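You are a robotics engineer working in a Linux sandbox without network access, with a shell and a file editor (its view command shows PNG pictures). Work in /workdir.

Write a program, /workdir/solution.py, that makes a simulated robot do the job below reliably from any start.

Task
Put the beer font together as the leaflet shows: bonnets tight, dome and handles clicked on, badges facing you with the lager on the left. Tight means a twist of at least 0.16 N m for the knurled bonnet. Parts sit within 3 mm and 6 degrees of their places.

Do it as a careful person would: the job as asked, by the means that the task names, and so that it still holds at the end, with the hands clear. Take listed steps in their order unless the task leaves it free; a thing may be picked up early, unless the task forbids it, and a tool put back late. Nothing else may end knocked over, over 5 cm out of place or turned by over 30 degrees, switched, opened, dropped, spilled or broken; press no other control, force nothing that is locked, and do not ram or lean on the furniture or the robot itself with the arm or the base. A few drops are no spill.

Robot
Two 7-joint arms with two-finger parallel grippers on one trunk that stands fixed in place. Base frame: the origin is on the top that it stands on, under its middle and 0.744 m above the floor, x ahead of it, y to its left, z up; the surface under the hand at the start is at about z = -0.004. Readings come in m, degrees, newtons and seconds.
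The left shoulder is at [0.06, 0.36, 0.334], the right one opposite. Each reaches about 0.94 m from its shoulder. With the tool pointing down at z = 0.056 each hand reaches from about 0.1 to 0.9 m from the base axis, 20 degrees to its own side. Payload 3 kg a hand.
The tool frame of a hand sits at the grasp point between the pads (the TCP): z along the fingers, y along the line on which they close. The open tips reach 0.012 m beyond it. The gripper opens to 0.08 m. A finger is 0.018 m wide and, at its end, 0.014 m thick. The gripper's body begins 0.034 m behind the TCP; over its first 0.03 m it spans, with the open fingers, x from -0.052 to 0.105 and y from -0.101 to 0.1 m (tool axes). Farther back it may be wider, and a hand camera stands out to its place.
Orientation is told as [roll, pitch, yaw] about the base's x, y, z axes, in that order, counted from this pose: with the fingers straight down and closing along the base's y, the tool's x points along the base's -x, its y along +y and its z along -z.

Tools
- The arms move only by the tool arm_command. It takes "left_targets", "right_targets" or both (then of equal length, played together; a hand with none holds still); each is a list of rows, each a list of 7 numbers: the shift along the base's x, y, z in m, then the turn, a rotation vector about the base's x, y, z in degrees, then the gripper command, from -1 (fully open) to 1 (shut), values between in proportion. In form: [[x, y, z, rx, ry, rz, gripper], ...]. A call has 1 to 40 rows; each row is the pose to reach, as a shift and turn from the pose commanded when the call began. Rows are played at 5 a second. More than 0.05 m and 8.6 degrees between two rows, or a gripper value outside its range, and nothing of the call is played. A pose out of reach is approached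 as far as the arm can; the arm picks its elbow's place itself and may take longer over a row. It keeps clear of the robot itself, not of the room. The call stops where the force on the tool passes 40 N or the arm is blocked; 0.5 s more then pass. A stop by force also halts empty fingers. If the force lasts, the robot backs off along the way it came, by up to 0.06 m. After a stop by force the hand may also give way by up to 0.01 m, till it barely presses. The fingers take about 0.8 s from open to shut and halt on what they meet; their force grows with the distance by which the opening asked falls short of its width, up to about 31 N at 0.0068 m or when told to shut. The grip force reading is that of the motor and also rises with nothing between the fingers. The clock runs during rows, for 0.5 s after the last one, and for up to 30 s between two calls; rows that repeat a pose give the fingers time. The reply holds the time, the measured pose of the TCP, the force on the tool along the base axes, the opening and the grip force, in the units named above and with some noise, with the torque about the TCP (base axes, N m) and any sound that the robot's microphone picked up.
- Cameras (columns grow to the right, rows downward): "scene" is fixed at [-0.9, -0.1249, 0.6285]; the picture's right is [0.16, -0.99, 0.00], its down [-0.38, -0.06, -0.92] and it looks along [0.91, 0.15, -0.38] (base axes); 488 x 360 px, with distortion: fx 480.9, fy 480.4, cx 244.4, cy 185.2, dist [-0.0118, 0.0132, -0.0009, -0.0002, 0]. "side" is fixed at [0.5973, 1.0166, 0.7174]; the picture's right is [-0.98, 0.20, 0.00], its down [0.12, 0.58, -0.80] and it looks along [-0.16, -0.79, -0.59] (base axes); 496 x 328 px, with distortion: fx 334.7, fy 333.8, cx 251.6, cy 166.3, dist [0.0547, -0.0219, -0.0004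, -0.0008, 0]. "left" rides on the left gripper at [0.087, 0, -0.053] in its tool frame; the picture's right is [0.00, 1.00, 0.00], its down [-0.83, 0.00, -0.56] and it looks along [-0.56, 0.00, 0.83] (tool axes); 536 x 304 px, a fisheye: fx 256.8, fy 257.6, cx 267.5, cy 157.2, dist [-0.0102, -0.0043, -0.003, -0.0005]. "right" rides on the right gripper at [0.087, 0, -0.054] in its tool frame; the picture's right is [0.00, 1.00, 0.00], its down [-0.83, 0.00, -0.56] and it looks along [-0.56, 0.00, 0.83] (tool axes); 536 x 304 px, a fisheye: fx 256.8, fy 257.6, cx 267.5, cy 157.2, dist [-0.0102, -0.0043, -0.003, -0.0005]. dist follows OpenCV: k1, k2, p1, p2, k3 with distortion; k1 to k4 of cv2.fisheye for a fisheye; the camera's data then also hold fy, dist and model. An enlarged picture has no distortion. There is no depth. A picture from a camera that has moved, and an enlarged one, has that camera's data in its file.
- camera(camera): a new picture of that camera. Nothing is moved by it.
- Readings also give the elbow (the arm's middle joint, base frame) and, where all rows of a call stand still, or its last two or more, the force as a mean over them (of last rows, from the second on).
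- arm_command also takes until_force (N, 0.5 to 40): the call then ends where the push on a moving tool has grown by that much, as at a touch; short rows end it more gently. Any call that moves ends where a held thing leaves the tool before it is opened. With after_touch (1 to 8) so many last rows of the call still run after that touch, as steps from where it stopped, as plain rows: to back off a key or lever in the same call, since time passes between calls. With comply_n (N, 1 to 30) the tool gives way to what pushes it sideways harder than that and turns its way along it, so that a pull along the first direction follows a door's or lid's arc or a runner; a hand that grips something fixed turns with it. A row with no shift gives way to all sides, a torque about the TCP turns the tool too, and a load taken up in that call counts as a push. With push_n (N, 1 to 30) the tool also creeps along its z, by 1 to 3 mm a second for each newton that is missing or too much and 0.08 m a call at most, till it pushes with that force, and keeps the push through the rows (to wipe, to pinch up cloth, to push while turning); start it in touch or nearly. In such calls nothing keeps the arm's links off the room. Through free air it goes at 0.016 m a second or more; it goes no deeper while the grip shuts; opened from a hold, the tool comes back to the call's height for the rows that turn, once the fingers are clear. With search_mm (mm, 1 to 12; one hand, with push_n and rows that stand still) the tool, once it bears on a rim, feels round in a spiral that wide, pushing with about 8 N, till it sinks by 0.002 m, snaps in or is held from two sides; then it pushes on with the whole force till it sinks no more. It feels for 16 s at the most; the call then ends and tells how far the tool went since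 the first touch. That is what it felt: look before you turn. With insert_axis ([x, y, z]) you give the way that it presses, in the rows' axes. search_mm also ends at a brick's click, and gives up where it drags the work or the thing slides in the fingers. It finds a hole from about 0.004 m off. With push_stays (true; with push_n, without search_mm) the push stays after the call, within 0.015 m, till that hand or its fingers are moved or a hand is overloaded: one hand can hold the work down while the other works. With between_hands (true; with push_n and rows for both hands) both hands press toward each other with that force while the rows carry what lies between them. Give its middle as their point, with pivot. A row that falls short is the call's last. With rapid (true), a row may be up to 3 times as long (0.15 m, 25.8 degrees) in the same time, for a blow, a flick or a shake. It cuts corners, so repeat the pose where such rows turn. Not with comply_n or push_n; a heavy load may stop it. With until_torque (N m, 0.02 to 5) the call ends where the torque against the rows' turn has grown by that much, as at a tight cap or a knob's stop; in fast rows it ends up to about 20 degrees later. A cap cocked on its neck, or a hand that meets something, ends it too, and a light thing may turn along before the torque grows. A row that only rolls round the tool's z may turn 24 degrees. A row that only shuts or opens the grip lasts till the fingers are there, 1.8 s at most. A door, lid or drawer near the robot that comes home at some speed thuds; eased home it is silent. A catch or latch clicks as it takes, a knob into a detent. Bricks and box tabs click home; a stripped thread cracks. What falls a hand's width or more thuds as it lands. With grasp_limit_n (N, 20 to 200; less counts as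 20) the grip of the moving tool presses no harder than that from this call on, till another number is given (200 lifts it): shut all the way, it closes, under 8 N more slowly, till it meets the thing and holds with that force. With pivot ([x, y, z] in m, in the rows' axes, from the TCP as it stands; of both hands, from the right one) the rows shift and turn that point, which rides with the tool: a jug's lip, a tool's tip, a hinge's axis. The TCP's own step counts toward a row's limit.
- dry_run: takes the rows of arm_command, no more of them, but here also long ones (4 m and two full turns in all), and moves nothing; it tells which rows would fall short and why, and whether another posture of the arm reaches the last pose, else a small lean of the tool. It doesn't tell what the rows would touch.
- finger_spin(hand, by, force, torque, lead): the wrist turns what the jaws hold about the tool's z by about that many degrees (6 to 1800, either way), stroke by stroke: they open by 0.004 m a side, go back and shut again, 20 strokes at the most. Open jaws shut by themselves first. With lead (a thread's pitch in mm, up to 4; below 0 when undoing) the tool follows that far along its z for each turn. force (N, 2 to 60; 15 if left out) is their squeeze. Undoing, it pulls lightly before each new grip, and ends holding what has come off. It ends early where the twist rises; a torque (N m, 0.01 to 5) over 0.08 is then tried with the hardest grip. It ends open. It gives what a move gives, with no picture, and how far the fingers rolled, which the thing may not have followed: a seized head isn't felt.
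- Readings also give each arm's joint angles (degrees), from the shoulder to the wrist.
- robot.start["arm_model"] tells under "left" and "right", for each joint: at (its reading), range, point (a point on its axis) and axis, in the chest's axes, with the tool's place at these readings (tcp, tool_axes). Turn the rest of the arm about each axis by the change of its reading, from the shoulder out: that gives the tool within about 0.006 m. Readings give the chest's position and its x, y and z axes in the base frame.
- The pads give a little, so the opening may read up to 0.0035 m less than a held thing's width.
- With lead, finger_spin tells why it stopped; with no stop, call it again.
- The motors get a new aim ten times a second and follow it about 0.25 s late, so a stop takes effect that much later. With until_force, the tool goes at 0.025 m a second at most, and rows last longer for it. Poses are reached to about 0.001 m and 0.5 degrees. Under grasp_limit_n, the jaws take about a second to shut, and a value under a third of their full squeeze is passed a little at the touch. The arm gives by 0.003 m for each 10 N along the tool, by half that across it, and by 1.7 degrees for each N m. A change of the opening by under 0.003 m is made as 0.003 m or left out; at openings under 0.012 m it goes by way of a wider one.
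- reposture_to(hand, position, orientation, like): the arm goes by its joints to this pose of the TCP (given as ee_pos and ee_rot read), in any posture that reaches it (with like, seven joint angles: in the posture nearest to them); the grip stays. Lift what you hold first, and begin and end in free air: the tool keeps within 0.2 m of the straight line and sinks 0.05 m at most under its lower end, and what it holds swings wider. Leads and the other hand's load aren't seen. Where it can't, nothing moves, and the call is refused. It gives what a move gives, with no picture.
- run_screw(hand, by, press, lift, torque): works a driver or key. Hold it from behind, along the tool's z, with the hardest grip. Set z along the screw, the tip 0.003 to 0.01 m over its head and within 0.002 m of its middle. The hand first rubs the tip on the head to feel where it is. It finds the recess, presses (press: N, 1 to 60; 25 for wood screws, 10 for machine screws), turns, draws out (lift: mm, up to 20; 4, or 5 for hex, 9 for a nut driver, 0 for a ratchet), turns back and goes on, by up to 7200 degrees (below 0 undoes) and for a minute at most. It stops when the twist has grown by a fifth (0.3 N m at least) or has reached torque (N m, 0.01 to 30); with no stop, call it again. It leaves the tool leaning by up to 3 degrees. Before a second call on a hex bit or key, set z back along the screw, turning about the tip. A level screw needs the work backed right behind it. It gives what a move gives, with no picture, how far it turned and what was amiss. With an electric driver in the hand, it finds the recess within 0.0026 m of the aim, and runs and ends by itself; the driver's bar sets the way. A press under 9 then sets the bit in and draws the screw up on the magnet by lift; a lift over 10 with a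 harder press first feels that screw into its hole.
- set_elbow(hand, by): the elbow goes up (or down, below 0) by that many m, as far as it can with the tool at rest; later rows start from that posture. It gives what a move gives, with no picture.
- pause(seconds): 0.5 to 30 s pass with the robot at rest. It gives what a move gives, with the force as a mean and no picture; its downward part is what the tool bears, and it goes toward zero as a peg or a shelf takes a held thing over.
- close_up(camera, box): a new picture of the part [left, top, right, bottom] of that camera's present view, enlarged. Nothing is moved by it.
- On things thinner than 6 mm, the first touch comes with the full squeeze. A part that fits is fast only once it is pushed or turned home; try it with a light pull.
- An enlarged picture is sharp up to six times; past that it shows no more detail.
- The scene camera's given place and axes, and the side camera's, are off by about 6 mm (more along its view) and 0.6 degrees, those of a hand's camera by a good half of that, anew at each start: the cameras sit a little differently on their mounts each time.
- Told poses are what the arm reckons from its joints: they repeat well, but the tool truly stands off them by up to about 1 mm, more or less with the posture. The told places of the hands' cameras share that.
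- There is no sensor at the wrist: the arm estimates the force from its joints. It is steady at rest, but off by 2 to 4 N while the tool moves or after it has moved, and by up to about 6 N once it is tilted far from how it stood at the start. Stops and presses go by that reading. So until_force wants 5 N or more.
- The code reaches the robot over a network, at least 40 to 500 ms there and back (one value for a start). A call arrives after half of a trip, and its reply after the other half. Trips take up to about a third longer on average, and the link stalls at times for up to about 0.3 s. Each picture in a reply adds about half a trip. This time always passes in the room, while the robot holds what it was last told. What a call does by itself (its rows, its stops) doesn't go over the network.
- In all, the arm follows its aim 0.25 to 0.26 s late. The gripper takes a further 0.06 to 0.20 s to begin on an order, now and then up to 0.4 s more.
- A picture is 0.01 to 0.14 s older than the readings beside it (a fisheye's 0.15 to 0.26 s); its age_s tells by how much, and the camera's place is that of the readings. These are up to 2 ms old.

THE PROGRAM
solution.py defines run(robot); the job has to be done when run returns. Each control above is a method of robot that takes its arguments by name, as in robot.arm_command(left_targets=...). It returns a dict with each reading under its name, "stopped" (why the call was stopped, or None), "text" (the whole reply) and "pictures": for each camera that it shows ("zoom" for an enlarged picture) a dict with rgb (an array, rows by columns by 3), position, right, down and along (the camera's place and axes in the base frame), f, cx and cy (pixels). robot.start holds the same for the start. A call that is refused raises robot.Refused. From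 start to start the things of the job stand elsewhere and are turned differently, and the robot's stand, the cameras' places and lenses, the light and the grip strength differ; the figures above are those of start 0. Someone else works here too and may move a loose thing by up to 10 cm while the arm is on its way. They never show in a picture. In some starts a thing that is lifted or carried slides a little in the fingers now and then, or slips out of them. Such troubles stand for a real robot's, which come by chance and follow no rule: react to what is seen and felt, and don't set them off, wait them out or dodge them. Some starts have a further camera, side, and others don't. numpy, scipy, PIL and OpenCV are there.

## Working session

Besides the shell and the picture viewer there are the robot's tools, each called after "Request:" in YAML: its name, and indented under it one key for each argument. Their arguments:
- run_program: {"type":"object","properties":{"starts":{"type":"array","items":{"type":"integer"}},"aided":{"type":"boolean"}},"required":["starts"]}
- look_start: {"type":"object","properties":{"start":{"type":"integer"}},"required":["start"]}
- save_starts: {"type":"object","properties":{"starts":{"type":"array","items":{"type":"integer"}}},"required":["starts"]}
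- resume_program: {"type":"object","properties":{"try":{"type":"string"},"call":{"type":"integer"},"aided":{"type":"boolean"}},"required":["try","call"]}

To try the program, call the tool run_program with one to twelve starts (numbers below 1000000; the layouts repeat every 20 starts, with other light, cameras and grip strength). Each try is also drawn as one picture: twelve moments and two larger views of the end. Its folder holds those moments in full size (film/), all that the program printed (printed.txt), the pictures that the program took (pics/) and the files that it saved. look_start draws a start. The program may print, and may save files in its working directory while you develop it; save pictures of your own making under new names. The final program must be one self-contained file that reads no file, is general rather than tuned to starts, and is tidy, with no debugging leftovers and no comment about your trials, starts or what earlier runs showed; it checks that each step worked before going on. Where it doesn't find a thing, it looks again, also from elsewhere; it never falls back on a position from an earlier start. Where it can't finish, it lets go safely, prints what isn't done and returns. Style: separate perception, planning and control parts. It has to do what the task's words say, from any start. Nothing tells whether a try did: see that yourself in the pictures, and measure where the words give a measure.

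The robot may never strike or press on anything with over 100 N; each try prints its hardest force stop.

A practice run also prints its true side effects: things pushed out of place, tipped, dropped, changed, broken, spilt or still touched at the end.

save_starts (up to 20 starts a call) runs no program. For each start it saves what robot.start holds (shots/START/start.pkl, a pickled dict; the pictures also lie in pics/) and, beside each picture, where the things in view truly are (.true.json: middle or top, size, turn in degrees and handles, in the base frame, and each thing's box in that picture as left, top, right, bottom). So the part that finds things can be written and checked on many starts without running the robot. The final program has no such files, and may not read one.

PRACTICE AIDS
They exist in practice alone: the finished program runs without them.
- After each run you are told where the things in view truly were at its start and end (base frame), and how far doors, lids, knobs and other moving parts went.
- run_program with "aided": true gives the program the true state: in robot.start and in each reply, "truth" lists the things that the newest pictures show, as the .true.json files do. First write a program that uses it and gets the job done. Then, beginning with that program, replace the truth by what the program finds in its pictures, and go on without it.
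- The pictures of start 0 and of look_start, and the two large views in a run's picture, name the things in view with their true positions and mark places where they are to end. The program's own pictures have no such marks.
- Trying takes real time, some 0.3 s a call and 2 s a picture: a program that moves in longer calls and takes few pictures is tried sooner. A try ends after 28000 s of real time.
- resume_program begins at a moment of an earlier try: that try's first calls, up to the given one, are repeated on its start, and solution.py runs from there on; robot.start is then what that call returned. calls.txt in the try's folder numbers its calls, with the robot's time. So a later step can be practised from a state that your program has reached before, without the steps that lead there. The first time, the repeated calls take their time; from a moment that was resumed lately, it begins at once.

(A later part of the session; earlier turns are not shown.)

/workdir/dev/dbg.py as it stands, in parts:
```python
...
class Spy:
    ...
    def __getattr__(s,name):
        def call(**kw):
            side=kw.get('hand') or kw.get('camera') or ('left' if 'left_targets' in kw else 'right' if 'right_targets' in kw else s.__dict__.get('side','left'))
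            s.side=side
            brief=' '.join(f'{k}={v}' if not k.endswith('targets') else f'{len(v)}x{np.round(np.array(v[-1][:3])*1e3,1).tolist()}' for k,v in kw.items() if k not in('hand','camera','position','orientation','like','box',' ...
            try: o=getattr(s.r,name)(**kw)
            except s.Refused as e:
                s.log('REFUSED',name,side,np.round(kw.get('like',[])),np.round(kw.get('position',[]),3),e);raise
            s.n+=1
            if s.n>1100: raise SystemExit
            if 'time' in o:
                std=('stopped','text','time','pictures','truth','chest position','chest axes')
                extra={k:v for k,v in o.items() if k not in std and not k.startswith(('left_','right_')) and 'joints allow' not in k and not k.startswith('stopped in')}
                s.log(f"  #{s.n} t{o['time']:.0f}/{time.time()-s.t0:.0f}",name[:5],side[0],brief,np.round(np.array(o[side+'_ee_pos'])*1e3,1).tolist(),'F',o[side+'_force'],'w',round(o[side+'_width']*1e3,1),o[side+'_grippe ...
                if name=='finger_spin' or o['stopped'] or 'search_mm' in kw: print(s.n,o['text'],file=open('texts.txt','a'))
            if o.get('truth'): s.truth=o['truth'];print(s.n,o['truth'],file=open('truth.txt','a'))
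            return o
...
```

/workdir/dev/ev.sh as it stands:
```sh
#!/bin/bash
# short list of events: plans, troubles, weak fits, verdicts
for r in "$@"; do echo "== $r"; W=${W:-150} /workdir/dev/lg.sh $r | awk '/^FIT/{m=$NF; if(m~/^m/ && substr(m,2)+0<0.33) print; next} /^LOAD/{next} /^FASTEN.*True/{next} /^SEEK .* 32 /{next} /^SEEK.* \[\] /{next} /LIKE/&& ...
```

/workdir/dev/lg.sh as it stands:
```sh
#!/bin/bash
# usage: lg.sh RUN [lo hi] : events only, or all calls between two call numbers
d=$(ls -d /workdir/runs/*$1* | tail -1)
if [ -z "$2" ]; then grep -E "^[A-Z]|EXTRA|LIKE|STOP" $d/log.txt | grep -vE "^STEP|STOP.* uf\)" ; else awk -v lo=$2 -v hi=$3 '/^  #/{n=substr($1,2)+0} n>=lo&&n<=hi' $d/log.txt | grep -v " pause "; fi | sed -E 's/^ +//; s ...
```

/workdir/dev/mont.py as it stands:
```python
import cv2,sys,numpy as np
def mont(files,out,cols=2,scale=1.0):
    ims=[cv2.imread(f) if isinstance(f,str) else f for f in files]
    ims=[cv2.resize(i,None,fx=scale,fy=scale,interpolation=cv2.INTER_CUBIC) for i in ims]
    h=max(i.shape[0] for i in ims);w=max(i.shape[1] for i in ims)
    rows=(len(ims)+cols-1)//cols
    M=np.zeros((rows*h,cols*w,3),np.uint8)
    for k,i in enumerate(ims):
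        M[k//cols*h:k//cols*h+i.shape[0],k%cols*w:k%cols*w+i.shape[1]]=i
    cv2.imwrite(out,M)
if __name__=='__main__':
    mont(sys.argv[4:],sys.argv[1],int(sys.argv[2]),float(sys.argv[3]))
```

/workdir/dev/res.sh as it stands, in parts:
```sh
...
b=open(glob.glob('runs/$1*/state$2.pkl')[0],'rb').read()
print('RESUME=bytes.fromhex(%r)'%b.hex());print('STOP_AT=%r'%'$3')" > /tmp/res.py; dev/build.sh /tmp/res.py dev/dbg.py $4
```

```bash
cd /workdir; cat src/m_control.py src/n_scout.py src/h_space.py
```

```text
# ======================================================================================
# Control
# ======================================================================================

class Setback(Exception):
    """Something did not work; the step may be tried again."""


class Obstruction(Setback):
    """An arm did not get where it was to go; it had better try another way."""


class Refusal(Obstruction):
    """The robot has turned a call down, and nothing has moved."""


class Impasse(Exception):
    """The job cannot go on."""


def trouble(stopped):
    """What it means that a move through free air was stopped for this reason."""
    return (Setback if "left the tool" in stopped else Obstruction)(stopped)


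class Arm:
    """Moves one arm and its fingers. Both arms share the newest readings.

    Aim and opening are what it was last told. The pose of its load is kept in the tool frame.
    """

    def __init__(self, robot, side, readings):
        self.robot, self.side, self.readings = robot, side, readings
        self.kinematics = Kinematics(side, robot.start)
        self.aim, self.opening = self.pose, WIDEST
        self.load, self.source, self.heard = None, None, ""
        self.resting, self.parked = True, False
        self.camera = Camera(self, robot.start["pictures"][side])

    def reading(self, name):
        return np.array(self.readings[f"{self.side}_{name}"], float)

    @property
    def pose(self):
        pose = shift(self.reading("ee_pos"))
        pose[:3, :3] = Rotation.from_euler("xyz", self.reading("ee_rot"), degrees=True).as_matrix()
        return pose @ DOWNWARD

    @property
    def posture(self):
        return self.reading("joint angles")

    @property
    def width(self):
        return float(self.reading("width"))

    @property
    def held(self):
        """The load, where it is in the room."""
        return self.load.at(self.pose @ self.load.pose)

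    def obstacle(self, posture=PARKED):
        """This arm, in a posture, as the other one has to see it."""
        kinematics = self.kinematics
        frames = kinematics.frames(posture)
        hand = apply(frames[0, -1],
                     np.array([(0, 0, -20), (0, 65, -75), (0, -65, -75), (70, 0, -75)]) * MM)
        return Balls(np.vstack([kinematics.balls(frames)[0], hand]),
                     np.concatenate([kinematics.radii, [0.06] * len(hand)]) + 0.024)

    def call(self, name, **arguments):
        try:
            reply = getattr(self.robot, name)(**arguments)
        except self.robot.Refused as refusal:
            raise Refusal(refusal) from refusal
        self.readings.update(reply)
        self.resting = name == "pause"
        self.heard += str(reply.get("heard", ""))
        if reply["stopped"] or "hand" in arguments or "push_n" in arguments:
            self.aim = self.pose
        return reply["stopped"]

    def rest(self, seconds=0.5):
        self.call("pause", seconds=seconds)

    def play(self, steps, **options):
        """Plays steps from the aim as rows. Returns why that was stopped, or None."""
        grip = np.clip(1 - 2 * self.opening / WIDEST, -1, 1)
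        rows = [[*step[:3], *np.degrees(step[3:]), grip] for step in steps]
        self.aim = nudged(self.aim, steps[-1])
        return self.call("arm_command", **{f"{self.side}_targets": np.array(rows).tolist()},
                         **options)

    def push(self, goal, speed, force=None):
        """Moves the tool straight toward a pose, until it is there or meets that force."""
        step = difference(self.aim, goal)
        count = min(math.ceil(max(length(step[:3]) / (speed * 0.2), length(step[3:]) / 0.1, 1)), 40)
        return self.play([step * (k + 1) / count for k in range(count)],
                         **({"until_force": force} if force else {}))

    def lower(self, distance, speed, force=None):
        return self.push(shift(-distance * UP) @ self.aim, speed, force)

    def miss(self, goal):
        return length(difference(self.pose, goal) * np.repeat([1, 0.05], 3))

    def move(self, goal, speed=0.06, force=None, within=0.002):
        """Moves the tool straight to a pose, through what should be free air."""
        for again in (False, True):
            if self.miss(goal) < (0.002 if again else within):
                return
            if again:
                self.aim = self.pose
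            stopped = self.push(goal, speed, force)
            if stopped:
                raise trouble(stopped)
        if self.miss(goal) > 0.004:
            raise Obstruction(f"the {self.side} arm falls short")

    def set_opening(self, opening, **options):
        self.opening = opening
        if self.play(np.zeros((3, 6)), **options):
            self.play(np.zeros((3, 6)))

    def travel(self, space, goal):
        """Goes round the obstacles to a posture.

        A move that the robot turns down is tried in stages, by other routes, then as plain rows.
        """
        failed = []
        for _ in range(10):
            other = 0 < len(failed) < 4 and space.route(self.posture, goal, failed)
            route = other or space.route(self.posture, goal) or space.detour(self.posture, goal)
            if not route:
                break
            for posture in route:
                made = (self.reposture(posture)
                        or all(map(self.reposture, np.linspace(self.posture, posture, 5)[1:]))
                        or (failed and not other and self.glide(space, posture)))
                astray = self.kinematics.apart(self.posture, posture) > 0.03
                if not made or (astray and posture is not route[-1]):
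                    failed.append(np.concatenate([self.posture, posture]))
                    break
            else:
                return
        raise Obstruction(f"the {self.side} arm finds no way")

    def glide(self, space, posture):
        """Takes the tool by rows along the way that it would go by the joints."""
        count = int(np.abs(posture - self.posture).sum() / 3.5) + 2
        poses = self.kinematics.tool(np.linspace(self.posture, posture, count)[1:])
        for stretch in np.array_split(poses, count // 16 + 1):
            if space.follow(stretch[None], self.posture[None])[1][0] == math.inf:
                return False
            stopped = self.play([difference(self.aim, pose) for pose in stretch])
            if stopped:
                raise trouble(stopped)
            if self.miss(stretch[-1]) > 0.006:
                self.push(self.pose, 0.1)
                return False
        return True

    def reposture(self, posture):
        pose = self.kinematics.tool(posture)[0] @ DOWNWARD
        angles = Rotation.from_matrix(pose[:3, :3]).as_euler("xyz", degrees=True)
        try:
            stopped = self.call("reposture_to", hand=self.side, position=pose[:3, 3].tolist(),
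                                orientation=angles.tolist(), like=posture.tolist())
        except Refusal:
            return False
        if stopped:
            raise trouble(stopped)
        return True


class Camera:
    """The camera on a hand. Its correction says how it truly sits on its mount."""

    def __init__(self, arm, picture):
        self.arm = arm
        self.correction = np.eye(4)
        self.focal = np.array([picture["f"], picture["fy"]])
        self.centre = np.array([picture["cx"], picture["cy"]])
        self.size = np.array(picture["rgb"].shape[1::-1])
        self.mount = inverse(arm.pose) @ View(picture, self, arm.pose, arm.width).told

    def enlarge(self, box):
        arm = self.arm
        if not arm.resting:
            arm.rest()
        reply = arm.robot.close_up(camera=arm.side, box=[float(value) for value in box])
        return View(reply["pictures"]["zoom"], self, arm.pose, arm.width)

    def view_of(self, middle, radius):
        """An enlarged picture of a ball in the room."""
        local = apply(inverse(self.arm.pose @ self.mount @ self.correction), middle)
        aside = math.atan2(length(local[:2]), local[2])
        pixel = np.clip(self.centre + self.focal * aside * unit(local[:2]), 0, self.size)
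        half = np.clip(self.focal[0] * math.atan(radius / length(local)), 25, 150)
        return self.enlarge([*np.maximum(pixel - half, 0), *np.minimum(pixel + half, self.size)])

    def views_of(self, balls):
        return [self.view_of(middle, radius) for middle, radius in balls]

    def overview(self):
        """Most of what the camera sees, in three enlarged pictures."""
        return [self.enlarge(np.reshape(box * self.size, -1)) for box in
                np.array([[(0.3, 0), (0.7, 0.74)], [(0.11, 0.07), (0.37, 0.74)],
                          [(0.63, 0.07), (0.89, 0.74)]])]

    def views_of_pads(self):
        arm = self.arm
        views = [self.view_of(apply(arm.pose, (0.006, side * (arm.width / 2 + 0.006), 0.003)), 0.02)
                 for side in (1, -1)]
        for view in views:
            view.hand = []
        return views


class Rig:
    """Both arms. One works at a time, while the other is parked."""

    def __init__(self, robot):
        readings = dict(robot.start)
        self.arms = [Arm(robot, side, readings) for side in SIDES]
        self.planner = Planner(UnknownScene(), self.arms)

    @property
    def scene(self):
        return self.planner.scene

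    def nearest_first(self):
        return sorted(self.arms, key=lambda arm: arm.parked)

    def go(self, arm, posture):
        for other in self.arms:
            if other is not arm:
                self.park(other)
        arm.parked = False
        arm.travel(self.planner.space(arm, load=arm.load), posture)

    def park(self, arm):
        if not arm.parked:
            others = [other.obstacle(other.posture) for other in self.arms if other is not arm]
            arm.travel(Space(arm.kinematics, self.planner.obstacles() + others, self.scene.table,
                             arm.width, arm.load), PARKED)
            arm.parked = True


# ======================================================================================
# The job
# ======================================================================================

class Scout:
    """Takes the cameras round to find out where things are."""

    LIKELY, POSSIBLE = 0.32, 0.2

    def __init__(self, rig):
        self.rig, self.planner = rig, rig.planner

    def survey(self):
        views = []
        for arm in self.rig.nearest_first():
            for posture in self.planner.to_survey(arm):
                with contextlib.suppress(Setback):
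                    self.rig.go(arm, posture)
                    views += arm.camera.overview()
        return views

    def look_at(self, arm, middles, radius, direction):
        """Views of balls in the room, from about that direction; none if the arm can't."""
        posture = self.planner.to_view(arm, np.mean(middles, 0), 0.34, direction)
        with contextlib.suppress(Setback):
            if posture is not None:
                self.rig.go(arm, posture)
                return [arm.camera.view_of(middle, radius) for middle in middles]
        return []

    def get_bearings(self):
        """Finds the font and what stands around it, and calibrates the cameras on the way."""
        rig, pad_views = self.rig, []
        for arm in sorted(rig.arms, key=lambda arm: -arm.pose[1, 3] * SIDES[arm.side]):
            rig.park(arm)
            views = arm.camera.views_of_pads()
            centre_camera(arm.camera, views)
            pad_views += views
        views = self.survey()
        for view in views:
            view.cover(rig.scene.things())
        font = find_font(views)
        font = calibrate(font, [view for view in views if view.shows(*font.ball())], pad_views,
                         (10, 8, 6, 4, 2.5, 1.5, 1.5))
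        self.planner.scene = Scene(font, views)
        for arm in rig.nearest_first():
            views += self.look_at(arm, font.point(lattice((-115, -5), (-55, 55), [0])), 0.085,
                                  font.pose[:3, :3] @ (-0.35, 0.6 * SIDES[arm.side], 1))
        rig.scene.mask(views)
        return views

    def take_stock(self, names):
        """Gets its bearings and finds as many of the named parts as show from afar."""
        views = self.get_bearings()
        scene = self.rig.scene
        for name in sorted(set(names), key=list(KINDS).index):
            found = scene.seek(name, views, names.count(name), scene.spots(KINDS[name].grain))
            scene.loose += [thing for score, thing in found if score > self.POSSIBLE]
        scene.ground += [thing.origin for thing in scene.loose]

    def seek_around(self, name, place, radius=0.14):
        """Looks closely at the table around a place, from two sides."""
        scene, views = self.rig.scene, []
        place = np.array([*place[:2], scene.table])
        middles = place + lattice((-0.5, 0.5), (-0.5, 0.5), [0]) * radius
        outward = unit((place - scene.font.origin) * [1, 1, 0])
        for lean in (-0.35, 0.35):
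            direction = UP + 0.2 * outward + lean * np.cross(UP, outward)
            arms = sorted(self.rig.arms, key=lambda arm: 0.3 * arm.parked - place[1] * SIDES[arm.side])
            views += (self.look_at(arms[0], middles, 0.7 * radius, direction)
                      or self.look_at(arms[1], middles, 0.7 * radius, direction))
        scene.mask(views)
        return scene.seek(name, views, 1, scene.spots(KINDS[name].grain, place, radius), True)

    def seek_all_over(self, name):
        scene, views = self.rig.scene, self.survey()
        scene.mask(views)
        return scene.seek(name, views, 1, scene.spots(KINDS[name].grain), True)

    def find(self, name, last_place=None):
        """Looks for a part: where it last was, then all over from afar, then closely."""
        scene, found = self.rig.scene, []
        centre = scene.font.origin if last_place is None else last_place
        places = sorted(lattice((0.07, 0.3, 0.53), span(0.46, 0.23), [0]),
                        key=lambda place: length(place - centre))
        searches = [functools.partial(self.seek_around, name, place) for place in [centre, *places]]
        searches.insert(1, functools.partial(self.seek_all_over, name))
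        for index, search in enumerate(searches):
            found = sorted(found + search(), key=lambda pair: -pair[0])
            if found and found[0][0] > max(self.LIKELY - 0.04 * index, self.POSSIBLE):
                break
        scene.loose += [thing for score, thing in found[:1] if score > self.POSSIBLE]




class Balls:
    """An obstacle made of balls."""

    def __init__(self, middles, radii):
        self.middles, self.radii = middles, radii

    def corners(self):
        return np.vstack([self.middles - self.radii[:, None], self.middles + self.radii[:, None]])

    def distance(self, points):
        return (cdist(points, self.middles) - self.radii).min(1)


def finger_points(opening, spacing):
    return Thing("fingers", finger_shape(opening), np.eye(4)).surface(spacing)


def body_points(spacing):
    return Thing("hand", HAND_BODY, np.eye(4)).surface(spacing)


class Space:
    """What one arm must keep clear of, with its fingers so far open and perhaps with a load."""

    AMPLE = 0.04
    FROM_ITSELF = 0.012

    def __init__(self, kinematics, obstacles, table, opening, load=None):
        self.kinematics, self.table = kinematics, table
        self.obstacles = [(o, o.corners().min(0), o.corners().max(0)) for o in obstacles]
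        self.hand = np.vstack([finger_points(opening, 0.015), body_points(0.03),
                               *([load.surface(0.03)] if load else [])])

    def gap(self, points, radii=0.0, table=True):
        """The least gap of each row of balls to the obstacles and the table, up to AMPLE."""
        radii = np.broadcast_to(radii, points.shape[1])
        gaps = np.minimum((points[..., 2] - radii).min(1) - self.table, self.AMPLE)
        if not table:
            gaps[gaps > 0.001] = self.AMPLE
        reach = radii.max() + self.AMPLE
        lows, highs = points.min(1) - reach, points.max(1) + reach
        for obstacle, low, high in self.obstacles:
            rows = np.flatnonzero(((lows < high) & (highs > low)).all(1))
            near = points[rows]
            row, column = np.nonzero(((near > low - reach) & (near < high + reach)).all(2))
            if len(row):
                depth = obstacle.distance(near[row, column]) - radii[column]
                np.minimum.at(gaps, rows[row], depth)
        return gaps

    def tool_gap(self, poses):
        return self.gap(carried(poses, self.hand))

    def tightness(self, ways, points, least, weight, table=True):
        """Grows as points of the tool come near obstacles on each way; inf under the least gap."""
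        gaps = np.full(len(ways), self.AMPLE)
        for poses in ways.swapaxes(0, 1):
            rows = np.flatnonzero(gaps > least)
            gaps[rows] = np.minimum(gaps[rows], self.gap(carried(poses[rows], points), 0, table))
        return np.where(gaps > least, weight / np.maximum(gaps, least) - weight / self.AMPLE, np.inf)

    def arm_gap(self, postures):
        kinematics = self.kinematics
        frames = kinematics.frames(postures)
        balls, radii, link = kinematics.balls(frames), kinematics.radii, kinematics.ball_link
        gaps = self.gap(balls[:, link >= 2], radii[link >= 2] + 0.004)
        outer = np.concatenate([balls[:, link >= 4], carried(frames[:, -1], self.hand)], 1)
        room = np.concatenate([radii[link >= 4], np.zeros(len(self.hand))]) + self.FROM_ITSELF
        for index in np.flatnonzero(link < 2):
            apart = length(outer - balls[:, index, None]) - room - radii[index]
            gaps = np.minimum(gaps, apart.min(1))
        return gaps

    def whole_gap(self, postures):
        return np.minimum(self.arm_gap(postures), self.tool_gap(self.kinematics.tool(postures)))

    def reach(self, ways, thorough=False):
        """The best first posture for each way of tool poses, and its cost (inf if there is none).

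        Postures are sought from the usual ones and, to be thorough, from wild guesses as well.
        """
        best, costs = np.zeros((len(ways), 7)), np.full(len(ways), np.inf)
        random = np.random.default_rng(0)
        for leans, good_enough in [((0,), 0), ((35, -35, 75, -75), 0.3), (None, 1.2)][:2 + thorough]:
            rows = np.flatnonzero(costs > good_enough)
            if not len(rows):
                break
            angles = leans or random.uniform(-140, 140, np.clip(4000 // len(rows), 8, 80))
            seeds = np.vstack([self.kinematics.seeds(ways[rows, 0], lean) for lean in angles])
            if leans is None:
                seeds += random.normal(0, (15, 40, 15, 15, 70, 30, 70), seeds.shape)
            rows = np.tile(rows, len(angles))
            for row, posture, cost in zip(rows, *self.follow(ways[rows], seeds)):
                if cost < costs[row]:
                    best[row], costs[row] = posture, cost
        return best, costs

    def follow(self, ways, seeds):
        """For each way, the first posture near its seed and the worst awkwardness from there on."""
        postures, costs = np.array([seeds] * ways.shape[1]), np.zeros(len(ways))
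        for index, poses in enumerate(ways.swapaxes(0, 1)):
            rows = np.flatnonzero(np.isfinite(costs))
            before = postures[max(index - 1, 0), rows]
            found, good = self.kinematics.solve(poses[rows], before, 10 if index else 30)
            if index:
                good &= np.abs(found - before).max(1) < 28
            postures[index, rows], costs[rows[~good]] = found, np.inf
            if good.any():
                costs[rows[good]] = np.maximum(costs[rows[good]], self.awkwardness(found[good]))
        return postures[0], costs

    def awkwardness(self, postures):
        """Grows near obstacles and the joints' ends, and with an odd elbow or a straight wrist."""
        gap = self.arm_gap(postures)
        elbow = self.kinematics.frames(postures)[:, 3, 2, 3]
        cost = (1.5 * (1 - gap / self.AMPLE) ** 2
                + np.clip(1 - self.kinematics.slack(postures) / 12, 0, 1) ** 2
                + 3 * np.maximum(0.55 - elbow, 0) + (postures[:, 2] / 150) ** 2
                + np.clip((57 - postures[:, 3]) / 30, 0, 2) ** 2
                + np.clip((postures[:, 3] - 140) / 35, 0, 1) ** 2
                + np.clip((20 - postures[:, 5]) / 35, 0, 2) ** 2)
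        return np.where(gap > 0, cost, np.inf)

    def route(self, start, goal, avoid=(), widening=0.12):
        """Postures that lead from start to goal in straight moves of the joints, or None.

        The gap that it keeps grows from either end, by widening for each metre along each axis.
        """
        kinematics = self.kinematics
        ends = np.array([start, goal])
        end_points = kinematics.tool(ends)[:, :3, 3]
        end_gaps = np.minimum(self.whole_gap(ends) - 0.002, 0.008)

        def clear(postures):
            growth = cdist(kinematics.tool(postures)[:, :3, 3] * widening, end_points * widening)
            return self.whole_gap(postures) > np.minimum((end_gaps + growth).min(1), 0.025)

        def passable(a, b):
            if any(np.abs(np.concatenate([a, b]) - move).max() < 3 for move in avoid):
                return False
            postures = np.linspace(a, b, int(length((b - a) * JOINT_LEVERS) / 0.8) + 3)
            track = kinematics.tool(postures)[:, :3, 3]
            if (track[:, 2].min() < track[[0, -1], 2].min() - 0.035
                    or length(track - np.linspace(track[0], track[-1], len(track))).max() > 0.16):
                return False
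            return clear(postures[1::6]).all() and clear(postures).all()

        if passable(start, goal):
            return [goal]
        random = np.random.default_rng(len(avoid))
        nodes, known = ends, {(0, 1): False}
        for spread in (0, 12, 25, 40):
            extra = self.raised(np.linspace(start, goal, 5))
            if spread:
                extra = np.vstack([nodes, extra])
                extra = extra[random.integers(len(extra), size=90)]
                extra = np.clip(extra + random.normal(0, spread, extra.shape), *kinematics.limits)
            nodes = np.vstack([nodes, extra[clear(extra)]])
            weights = cdist(nodes * JOINT_LEVERS, nodes * JOINT_LEVERS) + 8
            for _ in range(150):
                for (i, j), good in known.items():
                    if not good:
                        weights[i, j] = weights[j, i] = np.inf
                before = dijkstra(weights, indices=1, return_predecessors=True)[1]
                if before[0] < 0:
                    break
                chain = [0]
                while chain[-1] != 1:
                    chain.append(before[chain[-1]])
                for pair in zip(chain, chain[1:]):
                    if pair not in known:
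                        known[pair] = passable(*nodes[list(pair)])
                    if not known[pair]:
                        break
                else:
                    return list(nodes[chain[1:]])
        return None

    def detour(self, start, goal):
        """A route through narrow shafts, if need be by way of the parked posture, or None."""
        route = functools.partial(self.route, widening=np.array([0.05, 0.05, 0]))
        direct = route(start, goal)
        out = not direct and route(start, PARKED)
        back = out and route(PARKED, goal)
        return direct or (back and out + back)

    def raised(self, postures):
        """The postures, and others like them with the tool higher or farther from the shoulder."""
        kinematics, found = self.kinematics, [postures[1:-1]]
        tools = kinematics.tool(postures)
        outward = unit((tools[:, :3, 3] - kinematics.shoulder) * [1, 1, 0])
        for rise, out in ((0.06, 0), (0.14, 0), (0.25, 0), (0.36, 0), (0.05, 0.08), (0.3, 0.1),
                          (0.05, -0.08), (0.3, -0.08)):
            poses = tools.copy()
            poses[:, :3, 3] += outward * out
            poses[:, 2, 3] = np.minimum(poses[:, 2, 3] + rise, 0.5)
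            solutions, good = kinematics.solve(poses, postures)
            found.append(solutions[good])
        return np.vstack(found)
```

```bash
cd /workdir; python - <<'E'
import re
p='dev/dbg.py';s=open(p).read()
s=s.replace("not k.startswith('stopped in')}","not k.startswith(('stopped in','stops so far','the hardest')) and 'fingers rolled' not in k}")
open(p,'w').write(s)
E
sed -i -E "s/, 'stops so far': ('[^']*'|[0-9]+)//; s/EXTRA \{'stops so far': ('[^']*'|[0-9]+)\}//; s/'stops so far': ('[^']*'|[0-9]+), //" runs/029_*/log.txt; dev/ev.sh 029_start18 | head -70
```

```text
== 029_start18
CHOOSE @66 drip tray (right,tilt,0,-0.0,0.52,0.017) 1s
FIT4 check_load tray [-0.91 0.55 1.28] [1.12 -6.14 -0.4] s1.008 g0.05>0.28 m0.28
#100 r 3x[0.0,0.0,0.0] push_n=10 search_mm=4 insert_axis=[0,0,-1] [270.2,-19.1,23.9] F [-0.7,0.9,1.7] w 2.6 27.7  STOP row 3 (right hand): it sank and
ENTER drip tray False [0. -0.22 28.05] T[-0.4 0.7 -4.9]
FIT5 check_load tray [-4.26 -0.05 -4.39] [-0.02 -24.5 -0.65] s1.003 g0.16>0.29 m0.29
#106 r 5x[0.2,1.8,-22.5] uf=12 [269.5,-16.1,40.2] F [1.0,2.0,-1.9] w 2.6 28.0  STOP row 4 (right hand): the arm was blocked (hand on something outside
SETBACK stopped in row 4 (right hand): the arm was blocked (hand on something outside); the commanded pose is now the measured one
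#107 pause r [269.5,-16.1,39.9] F [1.2,2.1,-1.7] w 2.6 27.6  EXTRA {the right wrist leant on something,up to 16 N: }
FIT6 check_load tray [-0.1 -0.46 -0.31] [-0.03 -0. 0.1] s1.000 g0.21>0.25 m0.25
#110 repos r [296.8,-3.5,99.5] F [-0.9,2.3,-1.4] w 2.6 28.0 [-23,28,68,150,-74,26,-136] LIKE [-34. 9. 87. 152. -24. 32. -135.]  STOP ght hand): the fo
SETBACK stopped (right hand): the force on the tool passed its limit at 45 N (the readings are from after the stop); the commanded pose is now the mea
FIT7 check_load tray [0.06 0.08 -0.06] [0.07 0. 0.06] s1.005 g0.21>0.24 m0.24
#114 repos r [294.9,1.0,99.0] F [-1.2,2.8,-1.7] w 2.6 27.9 [-18,25,66,149,-72,26,-130] LIKE [10. 4. 50. 137. -4. 58. -72.]  STOP ght hand): the force 
SETBACK stopped (right hand): the force on the tool passed its limit at 48 N (the readings are from after the stop); the commanded pose is now the mea
FIT8 check_load tray [0.13 0.37 -0.] [0.29 -0.01 -0.25] s1.006 g0.19>0.23 m0.23
#118 repos r [295.0,10.1,100.9] F [-2.9,4.5,-0.6] w 3.0 27.0 [-13,24,64,147,-64,30,-127] LIKE [14. 3. 48. 136. -4. 58. -69.]  STOP ght hand): the forc
SETBACK stopped (right hand): the force on the tool passed its limit at 52 N (the readings are from after the stop); the commanded pose is now the mea
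#122 repos r [299.0,14.8,98.7] F [0.6,1.1,-0.7] w 14.8 0.1 [-10,24,62,145,-59,34,-123] LIKE [62. -5. 0. 140. 0. 45. 92.]  STOP ght hand): the force on
SETBACK stopped (right hand): the force on the tool passed its limit at 46 N (the readings are from after the stop); the commanded pose is now the mea
SEEK tray 8 [(0.53,[327.0,-10.0,14.0],1.0)] 8s
SHIFT tray 5.827673104970539 (left,(1.95),[0.13,-0.12,-0.01])
CHOOSE @139 drip tray (left,tilt,-15,1.95,1.05,0.023) 10s
CHOOSE @167 drip tray (left,tilt,0,-0.0,0.02,0.017) 1s
FIT12 inspect tray [-0.65 1.3 -0.06] [0.11 0.25 1.36] s1.000 g0.15>0.20 m0.25
ENTER drip tray True [0.17 0.35 -1.19] T[-1.7 -0.1 0.9]
SEEN drip tray (True,[-0.54,0.38,-0.14],T[-1.2 -0.2 -0.1])
CHOOSE @209 drip grid (left,tilt,40,1.6,1.04,0.03) 2s
ENTER drip grid True [0.18 0.29 0.04] T[-0.6 0.9 -0.3]
SEEN drip grid (True,[-0.87,0.09,-0.02],T[-0.6 1.1 -0.3])
CHOOSE @255 left seal (left,tilt,0,0.0,0.62,0.029) 1s
ENTER left seal True [0.25 -0.32 1.88] T[0. -1. -0.8]
SEEN left seal (True,[1.12,-0.43,1.12],T[-0.8 -0.8 -0.1])
CHOOSE @289 left piston (left,tilt,0,0.0,0.59,0.026) 1s
ENTER left piston True [1.72 -2.95 -3.92] T[-1.9 1.1 2.1]
#316 l 13x[0.0,0.0,-20.0] uf=30 [342.3,43.7,225.8] F [0.6,0.8,2.7] w 11.5 27.6  STOP row 10 (left hand): the force on the tool passed its limit at 40 
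SEEN left piston (True,[0.35,-0.13,-0.14],T[-0.8 -1.1 -1.6])
CHOOSE @323 left bonnet (left,tilt,0,0.0,0.42,0.048) 2s
ENTER left bonnet True [-0.33 -0.1 3.88] T[-0.6 1.7 -0.6]
SEEN left bonnet (True,[-0.83,0.41,-1.12],T[-0.1 1.2 0.4])
CHOOSE @361 right seal (left,tilt,-10,1.88,1.25,0.029) 3s
ENTER right seal True [-0.1 -0.54 2.2] T[1. 0.5 -0.5]
SEEN right seal (True,[0.4,0.21,2.],T[0.6 -0. -0.3])
CHOOSE @393 right piston (left,tilt,45,1.8,0.66,0.026) 2s
#418 l 17x[0.0,0.0,-39.7] uf=30 [327.8,-83.8,237.7] F [2.6,-1.1,1.5] w 10.7 27.8  STOP row 17 (left hand): the force on the tool passed its limit at 4
ENTER right piston True [-4.52 -2.22 -1.13] T[0.6 1.3 14.5] tilt 31/0
SEEN right piston (False,[-3.32,-3.07,0.39],T[0.8 126.6 -3.])
MEND piston left 0.0 0.0872606653176182
FIT48 seen_on_seat piston [-1.48 -3.58 -2.98] [-0.69 1.64 0.01] s1.000 g-0.08>0.13 m0.13
SEEN right piston None
SETBACK the right piston is not in its place
SEEK piston 8 [(0.17,[438.0,63.0,8.0],-0.15)] 4s
SEEK piston 24 [(0.5,[524.0,-103.0,0.0],-0.07)] 16s
CHOOSE @489 right piston (left,tilt,75,2.0,0.56,0.026) 3s
ENTER right piston True [0.06 -0.4 -3.84] T[-0.3 1.2 0.2]
SEEN right piston (True,[-0.08,-0.33,0.02],T[-0.5 1.2 -0.7])
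CHOOSE @526 right bonnet (left,tilt,0,0.0,0.64,0.048) 2s
REFUSED reposture_to left [97. 2. -58. 107. 17. 90. 58.] [0.41 -0. 0.39] it found no way there; nothing moved
ENTER right bonnet True [0.29 0.17 3.47] T[-0. -0.5 -0.5]
SEEN right bonnet (True,[0.19,0.17,-1.33],T[0.1 -0.4 0.3])
CHOOSE @571 dome (right,tilt,10,1.25,0.58,0.065) 2s
ENTER dome True [0.03 -0.1 0.7] T[0.1 -0.2 -0.5]
SEEN dome (True,[-0.38,-0.33,-0.08],T[0.5 0.1 -0.7])
CHOOSE @608 lager badge (left,tilt,0,0.0,0.43,0.022) 1s
ENTER lager badge True [0.09 -0.19 0.05] T[-1.3 -1.1 0.]
SEEN lager badge (True,[-0.42,1.01,0.85],T[-0.9 -1.3 -0.8])
CHOOSE @644 cider badge (left,tilt,0,0.0,0.57,0.022) 1s
ENTER cider badge True [0.16 -0.25 0.11] T[-0.6 -0.6 -0.4]
SEEN cider badge (True,[0.48,0.9,0.57],T[-1. -1.3 -0.8])
CHOOSE @674 left handle (right,tilt,90,2.15,0.11,0.038) 10s
```

```bash
cd /workdir; W=230 M=1 dev/lg.sh 029_start18 70 125; ls runs/029_start18 | head -30; ls runs/029_start18/film; cat dev/vw.py
```

```text
#70 repos r [626.4,-351.9,344.1] F [-0.3,0.6,-0.8] w 17.0 0.1 [-15,3,16,114,-1,64,-27] LIKE [1. 3. 0. 114. -0. 64. -28.] M [-0.05,-0.08,0.21] R [-0.3,-0.1,28.9] 
#71 repos r [490.7,18.0,329.3] F [1.0,-0.3,-0.2] w 17.0 0.0 [37,4,4,113,-1,62,-42] M [0.13,0.16,-0.06] R [-0.5,0.3,83.5] 
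#72 repos r [139.5,194.5,97.9] F [-0.2,0.7,-0.8] w 17.0 0.0 [80,24,2,125,-2,31,-55] M [0.06,0.07,0.19] R [-0.4,0.3,138.3] 
#76 r 5x[1.1,0.3,-49.9] uf=12 [141.3,194.7,48.2] F [-0.7,1.2,1.0] w 17.0 0.0 M [-0.05,-0.06,0.18] R [-0.4,0.2,138.2] 
FIT1 inspect tray [-0.84 1.14 -0.17] [0.35 -0.51 0.17] s1.000 g0.08>0.44 m0.47
#80 r 1x[-1.2,-0.8,0.4] [140.1,194.6,48.3] F [0.8,0.4,1.7] w 17.0 0.0 M [0.09,0.05,0.11] R [-0.8,-0.2,138.2] 
#81 r 8x[0.2,0.5,-36.0] uf=7 [139.9,194.6,12.8] F [0.6,1.1,-0.8] w 17.0 0.0 M [-0.05,0.04,0.26] R [-0.7,-0.2,138.2] 
#82 r 3x[0.0,0.0,0.0] grasp_limit_n=200 [139.9,194.4,13.0] F [0.6,1.2,0.3] w 3.0 27.6 M [-0.18,-0.01,0.24] R [-0.5,-0.2,138.2] 
#83 r 4x[0.1,-0.4,35.0] [140.1,194.6,47.5] F [0.4,1.5,-3.0] w 3.0 28.2 M [-0.11,-0.02,0.09] R [-0.8,-0.2,138.2] 
#84 r 4x[-0.3,-0.5,40.0] [139.6,193.7,87.9] F [-0.2,1.2,-2.0] w 3.0 27.8 M [-0.19,0.03,-0.03] R [-0.8,-0.2,138.2] 
FIT2 check_load tray [0.05 0.26 0.17] [0.79 0.13 -0.] s1.001 g0.30>0.35 m0.35
LOAD T[0.4 0.5 -0.4] tilt 1/2
#88 repos r [229.4,-18.0,73.1] F [0.6,1.6,-1.4] w 2.6 28.1 [24,10,34,158,-26,15,-188] M [-0.2,0.23,-0.01] R [0.7,-0.2,-89.3] 
#92 r 5x[40.1,0.9,-29.7] uf=12 [269.8,-17.6,43.2] F [-0.5,0.6,-1.8] w 2.6 27.7 M [-0.3,0.09,0.19] R [0.8,-0.1,-88.2] 
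FIT3 font_near font [-0.2 0.23 -0.43] [-0. -0. -0.01] s1.000 g0.60>0.66 
FIT4 check_load tray [-0.91 0.55 1.28] [1.12 -6.14 -0.4] s1.008 g0.05>0.28 m0.28
LOAD T[-1. 1.2 -4.9] tilt 0/6
#98 r 2x[-0.5,-0.1,-15.0] uf=12 [268.9,-17.2,29.1] F [1.1,1.0,0.6] w 2.6 27.8 M [-0.41,0.24,0.08] R [2.0,5.7,-88.6] 
#99 r 9x[0.0,0.0,-20.5] uf=7 [268.3,-18.0,24.4] F [0.6,2.6,-1.7] w 2.6 28.5 M [-0.32,0.28,0.09] R [1.9,5.9,-88.6] STOP row 4 (right uf) 
#100 r 3x[0.0,0.0,0.0] push_n=10 search_mm=4 insert_axis=[0,0,-1] [270.2,-19.1,23.9] F [-0.7,0.9,1.7] w 2.6 27.7 M [-0.28,0.03,0.04] R [1.5,6.4,-88.9] STOP row 3 (right hand): it sank and bears again,or is held from two sides; the
#101 r 7x[0.0,0.0,-16.0] uf=7 [269.9,-19.0,23.8] F [0.3,2.3,-0.3] w 2.6 28.5 M [-0.03,-0.05,0.08] R [1.5,6.4,-89.0] STOP row 2 (right uf) 
#102 r 5x[-0.9,1.8,24.6] [269.0,-17.4,47.6] F [-0.1,1.6,-3.0] w 2.6 27.8 M [-0.14,0.05,-0.01] R [1.9,6.0,-89.1] 
ENTER drip tray False [0. -0.22 28.05] T[-0.4 0.7 -4.9] tilt 1/0
FIT5 check_load tray [-4.26 -0.05 -4.39] [-0.02 -24.5 -0.65] s1.003 g0.16>0.29 m0.29
LOAD T[-0.1 5.4 -8.2] tilt 1/25
#106 r 5x[0.2,1.8,-22.5] uf=12 [269.5,-16.1,40.2] F [1.0,2.0,-1.9] w 2.6 28.0 M [-0.12,0.21,0.18] R [2.0,16.4,-89.2] STOP row 4 (right hand): the arm was blocked (hand on something outside); the commanded pose is now the measured 
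SETBACK stopped in row 4 (right hand): the arm was blocked (hand on something outside); the commanded pose is now the measured one
FIT6 check_load tray [-0.1 -0.46 -0.31] [-0.03 -0. 0.1] s1.000 g0.21>0.25 m0.25
LOAD T[-0.3 7.2 -7.7] tilt 10/14
#110 repos r [296.8,-3.5,99.5] F [-0.9,2.3,-1.4] w 2.6 28.0 [-23,28,68,150,-74,26,-136] LIKE [-34. 9. 87. 152. -24. 32. -135.] M [-0.12,0.0,0.16] R [3.9,9.6,-113.4] STOP ght hand): the force on the tool passed its limit at 45 N (t
SETBACK stopped (right hand): the force on the tool passed its limit at 45 N (the readings are from after the stop); the commanded pose is now the measured one
FIT7 check_load tray [0.06 0.08 -0.06] [0.07 0. 0.06] s1.005 g0.21>0.24 m0.24
LOAD T[2.8 6.2 -9.] tilt 4/21
#114 repos r [294.9,1.0,99.0] F [-1.2,2.8,-1.7] w 2.6 27.9 [-18,25,66,149,-72,26,-130] LIKE [10. 4. 50. 137. -4. 58. -72.] M [-0.12,0.1,0.11] R [5.7,9.2,-118.0] STOP ght hand): the force on the tool passed its limit at 48 N (the r
SETBACK stopped (right hand): the force on the tool passed its limit at 48 N (the readings are from after the stop); the commanded pose is now the measured one
FIT8 check_load tray [0.13 0.37 -0.] [0.29 -0.01 -0.25] s1.006 g0.19>0.23 m0.23
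LOAD T[3.2 6.1 -9.2] tilt 5/22
#118 repos r [295.0,10.1,100.9] F [-2.9,4.5,-0.6] w 3.0 27.0 [-13,24,64,147,-64,30,-127] LIKE [14. 3. 48. 136. -4. 58. -69.] M [0.04,-0.16,0.19] R [6.3,6.8,-125.6] STOP ght hand): the force on the tool passed its limit at 52 N (th
SETBACK stopped (right hand): the force on the tool passed its limit at 52 N (the readings are from after the stop); the commanded pose is now the measured one
#119 r 22x[0.0,0.0,-108.7] uf=7 [293.3,9.3,65.9] F [-1.0,1.5,-2.7] w 2.6 28.1 M [-0.07,-0.13,0.07] R [6.3,6.9,-125.6] STOP row 9 (right uf) 
#120 r 3x[0.0,0.0,0.0] [293.3,9.3,65.8] F [-0.3,0.4,-1.2] w 14.8 0.0 M [-0.05,-0.23,0.02] R [6.3,6.9,-125.6] 
#121 r 4x[1.7,0.8,35.0] [295.5,9.6,100.4] F [-0.3,1.0,-1.0] w 14.8 0.1 M [-0.05,-0.05,-0.04] R [6.3,6.9,-125.7] 
#122 repos r [299.0,14.8,98.7] F [0.6,1.1,-0.7] w 14.8 0.1 [-10,24,62,145,-59,34,-123] LIKE [62. -5. 0. 140. 0. 45. 92.] M [-0.08,0.02,0.0] R [6.9,4.4,-133.7] STOP ght hand): the force on the tool passed its limit at 46 N (the rea
SETBACK stopped (right hand): the force on the tool passed its limit at 46 N (the readings are from after the stop); the commanded pose is now the measured one
#123 repos r [256.5,-53.2,398.8] F [-0.4,1.7,-1.6] w 14.8 0.1 [-62,54,138,141,-41,87,-132] M [-0.28,0.04,-0.07] R [6.8,4.5,-133.7] 
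#124 repos r [352.5,99.0,398.7] F [-0.2,-0.4,0.3] w 14.8 0.1 [-34,25,105,113,-33,76,-145] M [-0.06,-0.06,0.05] R [7.0,4.3,-133.7] 
#125 repos r [537.9,-535.2,500.3] F [0.0,0.7,0.1] w 14.8 0.0 [-53,-8,38,102,-17,90,-81] M [0.09,0.13,-0.14] R [2.7,22.1,67.4] 
calls.txt
f1.jpg
f10.jpg
f11.jpg
f12.jpg
f13.jpg
f14.jpg
f15.jpg
f16.jpg
f17.jpg
f18.jpg
f19.jpg
f2.jpg
f20.jpg
f21.jpg
f22.jpg
f23.jpg
f24.jpg
f25.jpg
f26.jpg
f27.jpg
f28.jpg
f29.jpg
f3.jpg
f30.jpg
f31.jpg
f32.jpg
f33.jpg
f34.jpg
f35.jpg
00_0s.png
01_36s.png
02_88s.png
03_145s.png
04_213s.png
05_312s.png
06_432s.png
07_598s.png
08_895s.png
09_1102s.png
10_1290s.png
11_1497s.png
import sys,glob,pickle,cv2,numpy as np
from mont import mont
def views(run):
    import lib,__main__
    for k in dir(lib):
        if not hasattr(__main__,k): setattr(__main__,k,getattr(lib,k))
    D={};f=open(sorted(glob.glob(f'/workdir/runs/*{run}*/views.pkl'))[-1],'rb')
    while True:
        try: n,j,p=pickle.load(f)
        except EOFError: return D
        D[n]=dict(p,jpg=j)
if __name__=='__main__':
    run,cols,size,*ns=sys.argv[1:];D=views(run);size=int(size);ims=[];d=sorted(glob.glob(f'/workdir/runs/*{run}*'))[-1]
    for a in ns:
        if a[0]=='f': L=[(a,cv2.imread(f'{d}/{a}.jpg'))];L=[(a,x) for x in np.array_split(L[0][1],max(1,round(L[0][1].shape[1]/L[0][1].shape[0])),1)]
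        else:
            lo,hi=(a.split('-')*2)[:2];L=[(n,cv2.imdecode(D[n]['jpg'],1)[::-1,::-1,::-1]) for n in D if int(lo)<=n<=int(hi)]
        for n,im in L:
            k=size/max(im.shape[:2]);im=cv2.resize(im,None,fx=k,fy=k,interpolation=cv2.INTER_AREA);cv2.putText(im,str(n),(3,14),0,.5,(255,0,255),1);ims.append(im)
    mont(ims,'/workdir/v/a.png',int(cols))
```

```bash
cd /workdir; python - <<'E'
import cv2,numpy as np
a=[cv2.imread('runs/029_start18/film/'+f) for f in ('03_145s.png','04_213s.png')]
print(a[0].shape)
cv2.imwrite('v/a.png',np.vstack(a))
E
grep -E "^ *(98|100|106|110|114|118) " runs/029_start18/calls.txt | cut -c1-100; cat src/g_kin.py; grep -n "HAND_BODY" -A14 src/c_parts.py | head -60
```

```text
(400, 640, 3)
98 176.0 s arm_command
100 184.4 s arm_command
106 192.6 s arm_command
110 201.9 s reposture_to
114 211.1 s reposture_to
118 220.6 s reposture_to

# ======================================================================================
# Planning
# ======================================================================================

# For each link: offset along x, offset along z and twist, and balls (x, y, z, radius) that hold it.
LINKS = [
    ((0, 0, 0), [(0, -75, 0, 57), (0, -30, 0, 60), (0, -25, -60, 58), (0, 0, -120, 60)]),
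    ((0, 0, -90), [(0, 0, 30, 60), (0, 0, 75, 57), (0, -60, 25, 58), (0, -120, 0, 60),
                   (0, -170, 0, 58)]),
    ((0, 316, 90), [(0, 0, -100, 58), (20, 10, -55, 55), (82, 60, 0, 54), (82, 20, 0, 54)]),
    ((82.5, 0, 90), [(0, 0, 20, 54), (0, 0, 60, 54), (-82, 100, 0, 58), (-60, 55, 10, 55)]),
    ((-82.5, 384, -90), [(0, 0, -220, 58), (0, 35, -175, 50), (0, 70, -125, 36), (0, 85, -70, 36),
                         (0, 82, 0, 50), (0, 35, 0, 52)]),
    ((0, 0, 90), [(0, 0, 5, 52), (45, 5, 0, 52), (88, 35, 0, 50), (88, -10, 0, 50)]),
    ((88, 0, 90), [(0, 0, 70, 48)]),
]
JOINT_SIGNS = np.array([1, 1, 1, -1, 1, -1, 1])
JOINT_ZEROS = np.array([0, 0, 0, 0, 0, 180, 45])
JOINT_LEVERS = np.array([0.6, 0.6, 0.5, 0.5, 0.3, 0.3, 0.15])
FLANGE_TO_TOOL = shift(0, 0, 0.207) @ turn("z", 135)
PARKED = np.array([-80.0, -12, 0, 112, 0, 80, 0])


class Kinematics:
    """Postures of one arm, many at a time. The left arm is the mirror image of the right one."""

    def __init__(self, side, start):
        model = start["arm_model"][side]
        self.limits = np.array(model["range"], float).T + [[3], [-3]]
        self.shoulder = np.add(start["chest position"], model["point"][0])
        self.mirror = np.diag([1.0, -SIDES[side], 1, 1])
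        self.base = shift(self.shoulder) @ self.mirror
        self.offsets = [turn("x", twist) @ shift(x * MM, 0, z * MM) for (x, z, twist), _ in LINKS]
        self.link_balls = [np.array(balls) * MM for _, balls in LINKS]
        self.radii = np.concatenate(self.link_balls)[:, 3]
        self.ball_link = np.repeat(np.arange(7), [len(balls) for balls in self.link_balls])

    def frames(self, postures):
        """The pose of each link and, last, that of the tool."""
        angles = np.radians(np.atleast_2d(postures) * JOINT_SIGNS + JOINT_ZEROS)
        frames, spin = [self.base], np.tile(np.eye(4), (len(angles), 1, 1))
        for offset, angle in zip(self.offsets, angles.T):
            spin[:, 0, 0] = spin[:, 1, 1] = np.cos(angle)
            spin[:, 1, 0], spin[:, 0, 1] = np.sin(angle), -np.sin(angle)
            frames.append(frames[-1] @ offset @ spin)
        return np.stack([*frames[1:], frames[-1] @ FLANGE_TO_TOOL @ self.mirror], 1)

    def tool(self, postures):
        return self.frames(postures)[:, -1]

    def balls(self, frames):
        return np.concatenate([carried(frames[:, link], balls[:, :3])
                               for link, balls in enumerate(self.link_balls)], 1)

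    def apart(self, one, other):
        """How far any part of the arm above the shoulder is from itself in two postures."""
        balls = self.balls(self.frames([one, other]))[:, self.ball_link >= 2]
        return length(balls[0] - balls[1]).max()

    def solve(self, poses, seeds, rounds=30):
        """The postures near the seeds that reach the poses, and which of them truly do."""
        postures, solved = np.clip(seeds, *self.limits), np.zeros(len(poses), bool)
        for _ in range(rounds):
            busy = np.flatnonzero(~solved)
            if not len(busy):
                break
            frames = self.frames(postures[busy])
            tool, goal = frames[:, -1], poses[busy]
            spin = Rotation.from_matrix(goal[:, :3, :3] @ tool[:, :3, :3].swapaxes(1, 2))
            error = np.hstack([goal[:, :3, 3] - tool[:, :3, 3], 0.25 * spin.as_rotvec()])
            axes = frames[:, :7, :3, 2] * (JOINT_SIGNS * self.mirror[1, 1])[:, None]
            levers = tool[:, None, :3, 3] - frames[:, :7, :3, 3]
            effect = np.concatenate([np.cross(axes, levers), 0.25 * axes], 2)
            damping = (1e-5 + 0.1 * (error ** 2).sum(1))[:, None, None] * np.eye(6)
            for _ in range(2):
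                pull = np.linalg.solve(effect.swapaxes(1, 2) @ effect + damping, error[..., None])
                wanted = postures[busy] + np.degrees(effect @ pull)[..., 0]
                allowed = np.clip(wanted, *self.limits)
                effect[(allowed != wanted) & (allowed == postures[busy])] = 0
            postures[busy] = allowed
            solved[busy] = length(error) < 3e-4
        return postures, solved

    def seeds(self, poses, lean):
        """Postures that point at the poses, the elbow leaning aside by about that angle."""
        local = np.linalg.inv(self.base) @ poses
        wrist = local[:, :3, 3] - 0.2 * local[:, :3, 2]
        postures = np.tile([-lean, 25 if lean else 0, lean, 135, -lean / 2, 55, 0], (len(poses), 1))
        postures[:, 0] += np.degrees(np.arctan2(wrist[:, 1], wrist[:, 0]))
        rest = self.tool(postures)[:, :3, :3].swapaxes(1, 2) @ poses[:, :3, :3]
        roll = np.degrees(np.arctan2(rest[:, 1, 0] - rest[:, 0, 1], rest[:, 0, 0] + rest[:, 1, 1]))
        middle = self.limits[:, 6].mean()
        postures[:, 6] = middle + wrapped(roll - middle)
        return postures

    def slack(self, postures):
        """How far the joint nearest to its end is from it."""
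        return np.minimum(postures - self.limits[0], self.limits[1] - postures).min(-1)


def carried(poses, points):
    """The points as carried by each of the poses."""
    return points @ poses[:, :3, :3].swapaxes(1, 2) + poses[:, None, :3, 3]

135:HAND_BODY = [Block((-23, 23), (-101, 101), (-65, -34)), Block((-32, 32), (-101, 101), (-105, -65)),
136-             Block((-24, 24), (-90, 90), (-145, -105)), Block((-52, -23), (-18, 18), (-92, -50)),
137-             Block((32, 72), (-8, 8), (-112, -75)), Block((72, 112), (-16, 16), (-98, -64)),
138-             Block((72, 105), (-16, 16), (-64, -48))]
139-PAD_MIDDLE, PAD_HALF, PAD_GIVE = 3.2, 8.8, 2.4
140-
141-
142-def finger_shape(opening):
143-    half = opening / MM / 2
144-    return [Block((-x, x), (side * (half + inner), side * (half + outer)), zs)
145-            for side in (1, -1)
146-            for x, inner, outer, zs in ((PAD_HALF, 0, 14, (-5.6, 12)), (10, 6, 20, (-16, -5.6)),
147-                                        (10.5, 11, 27, (-34, -16)))]
148-
149-
```

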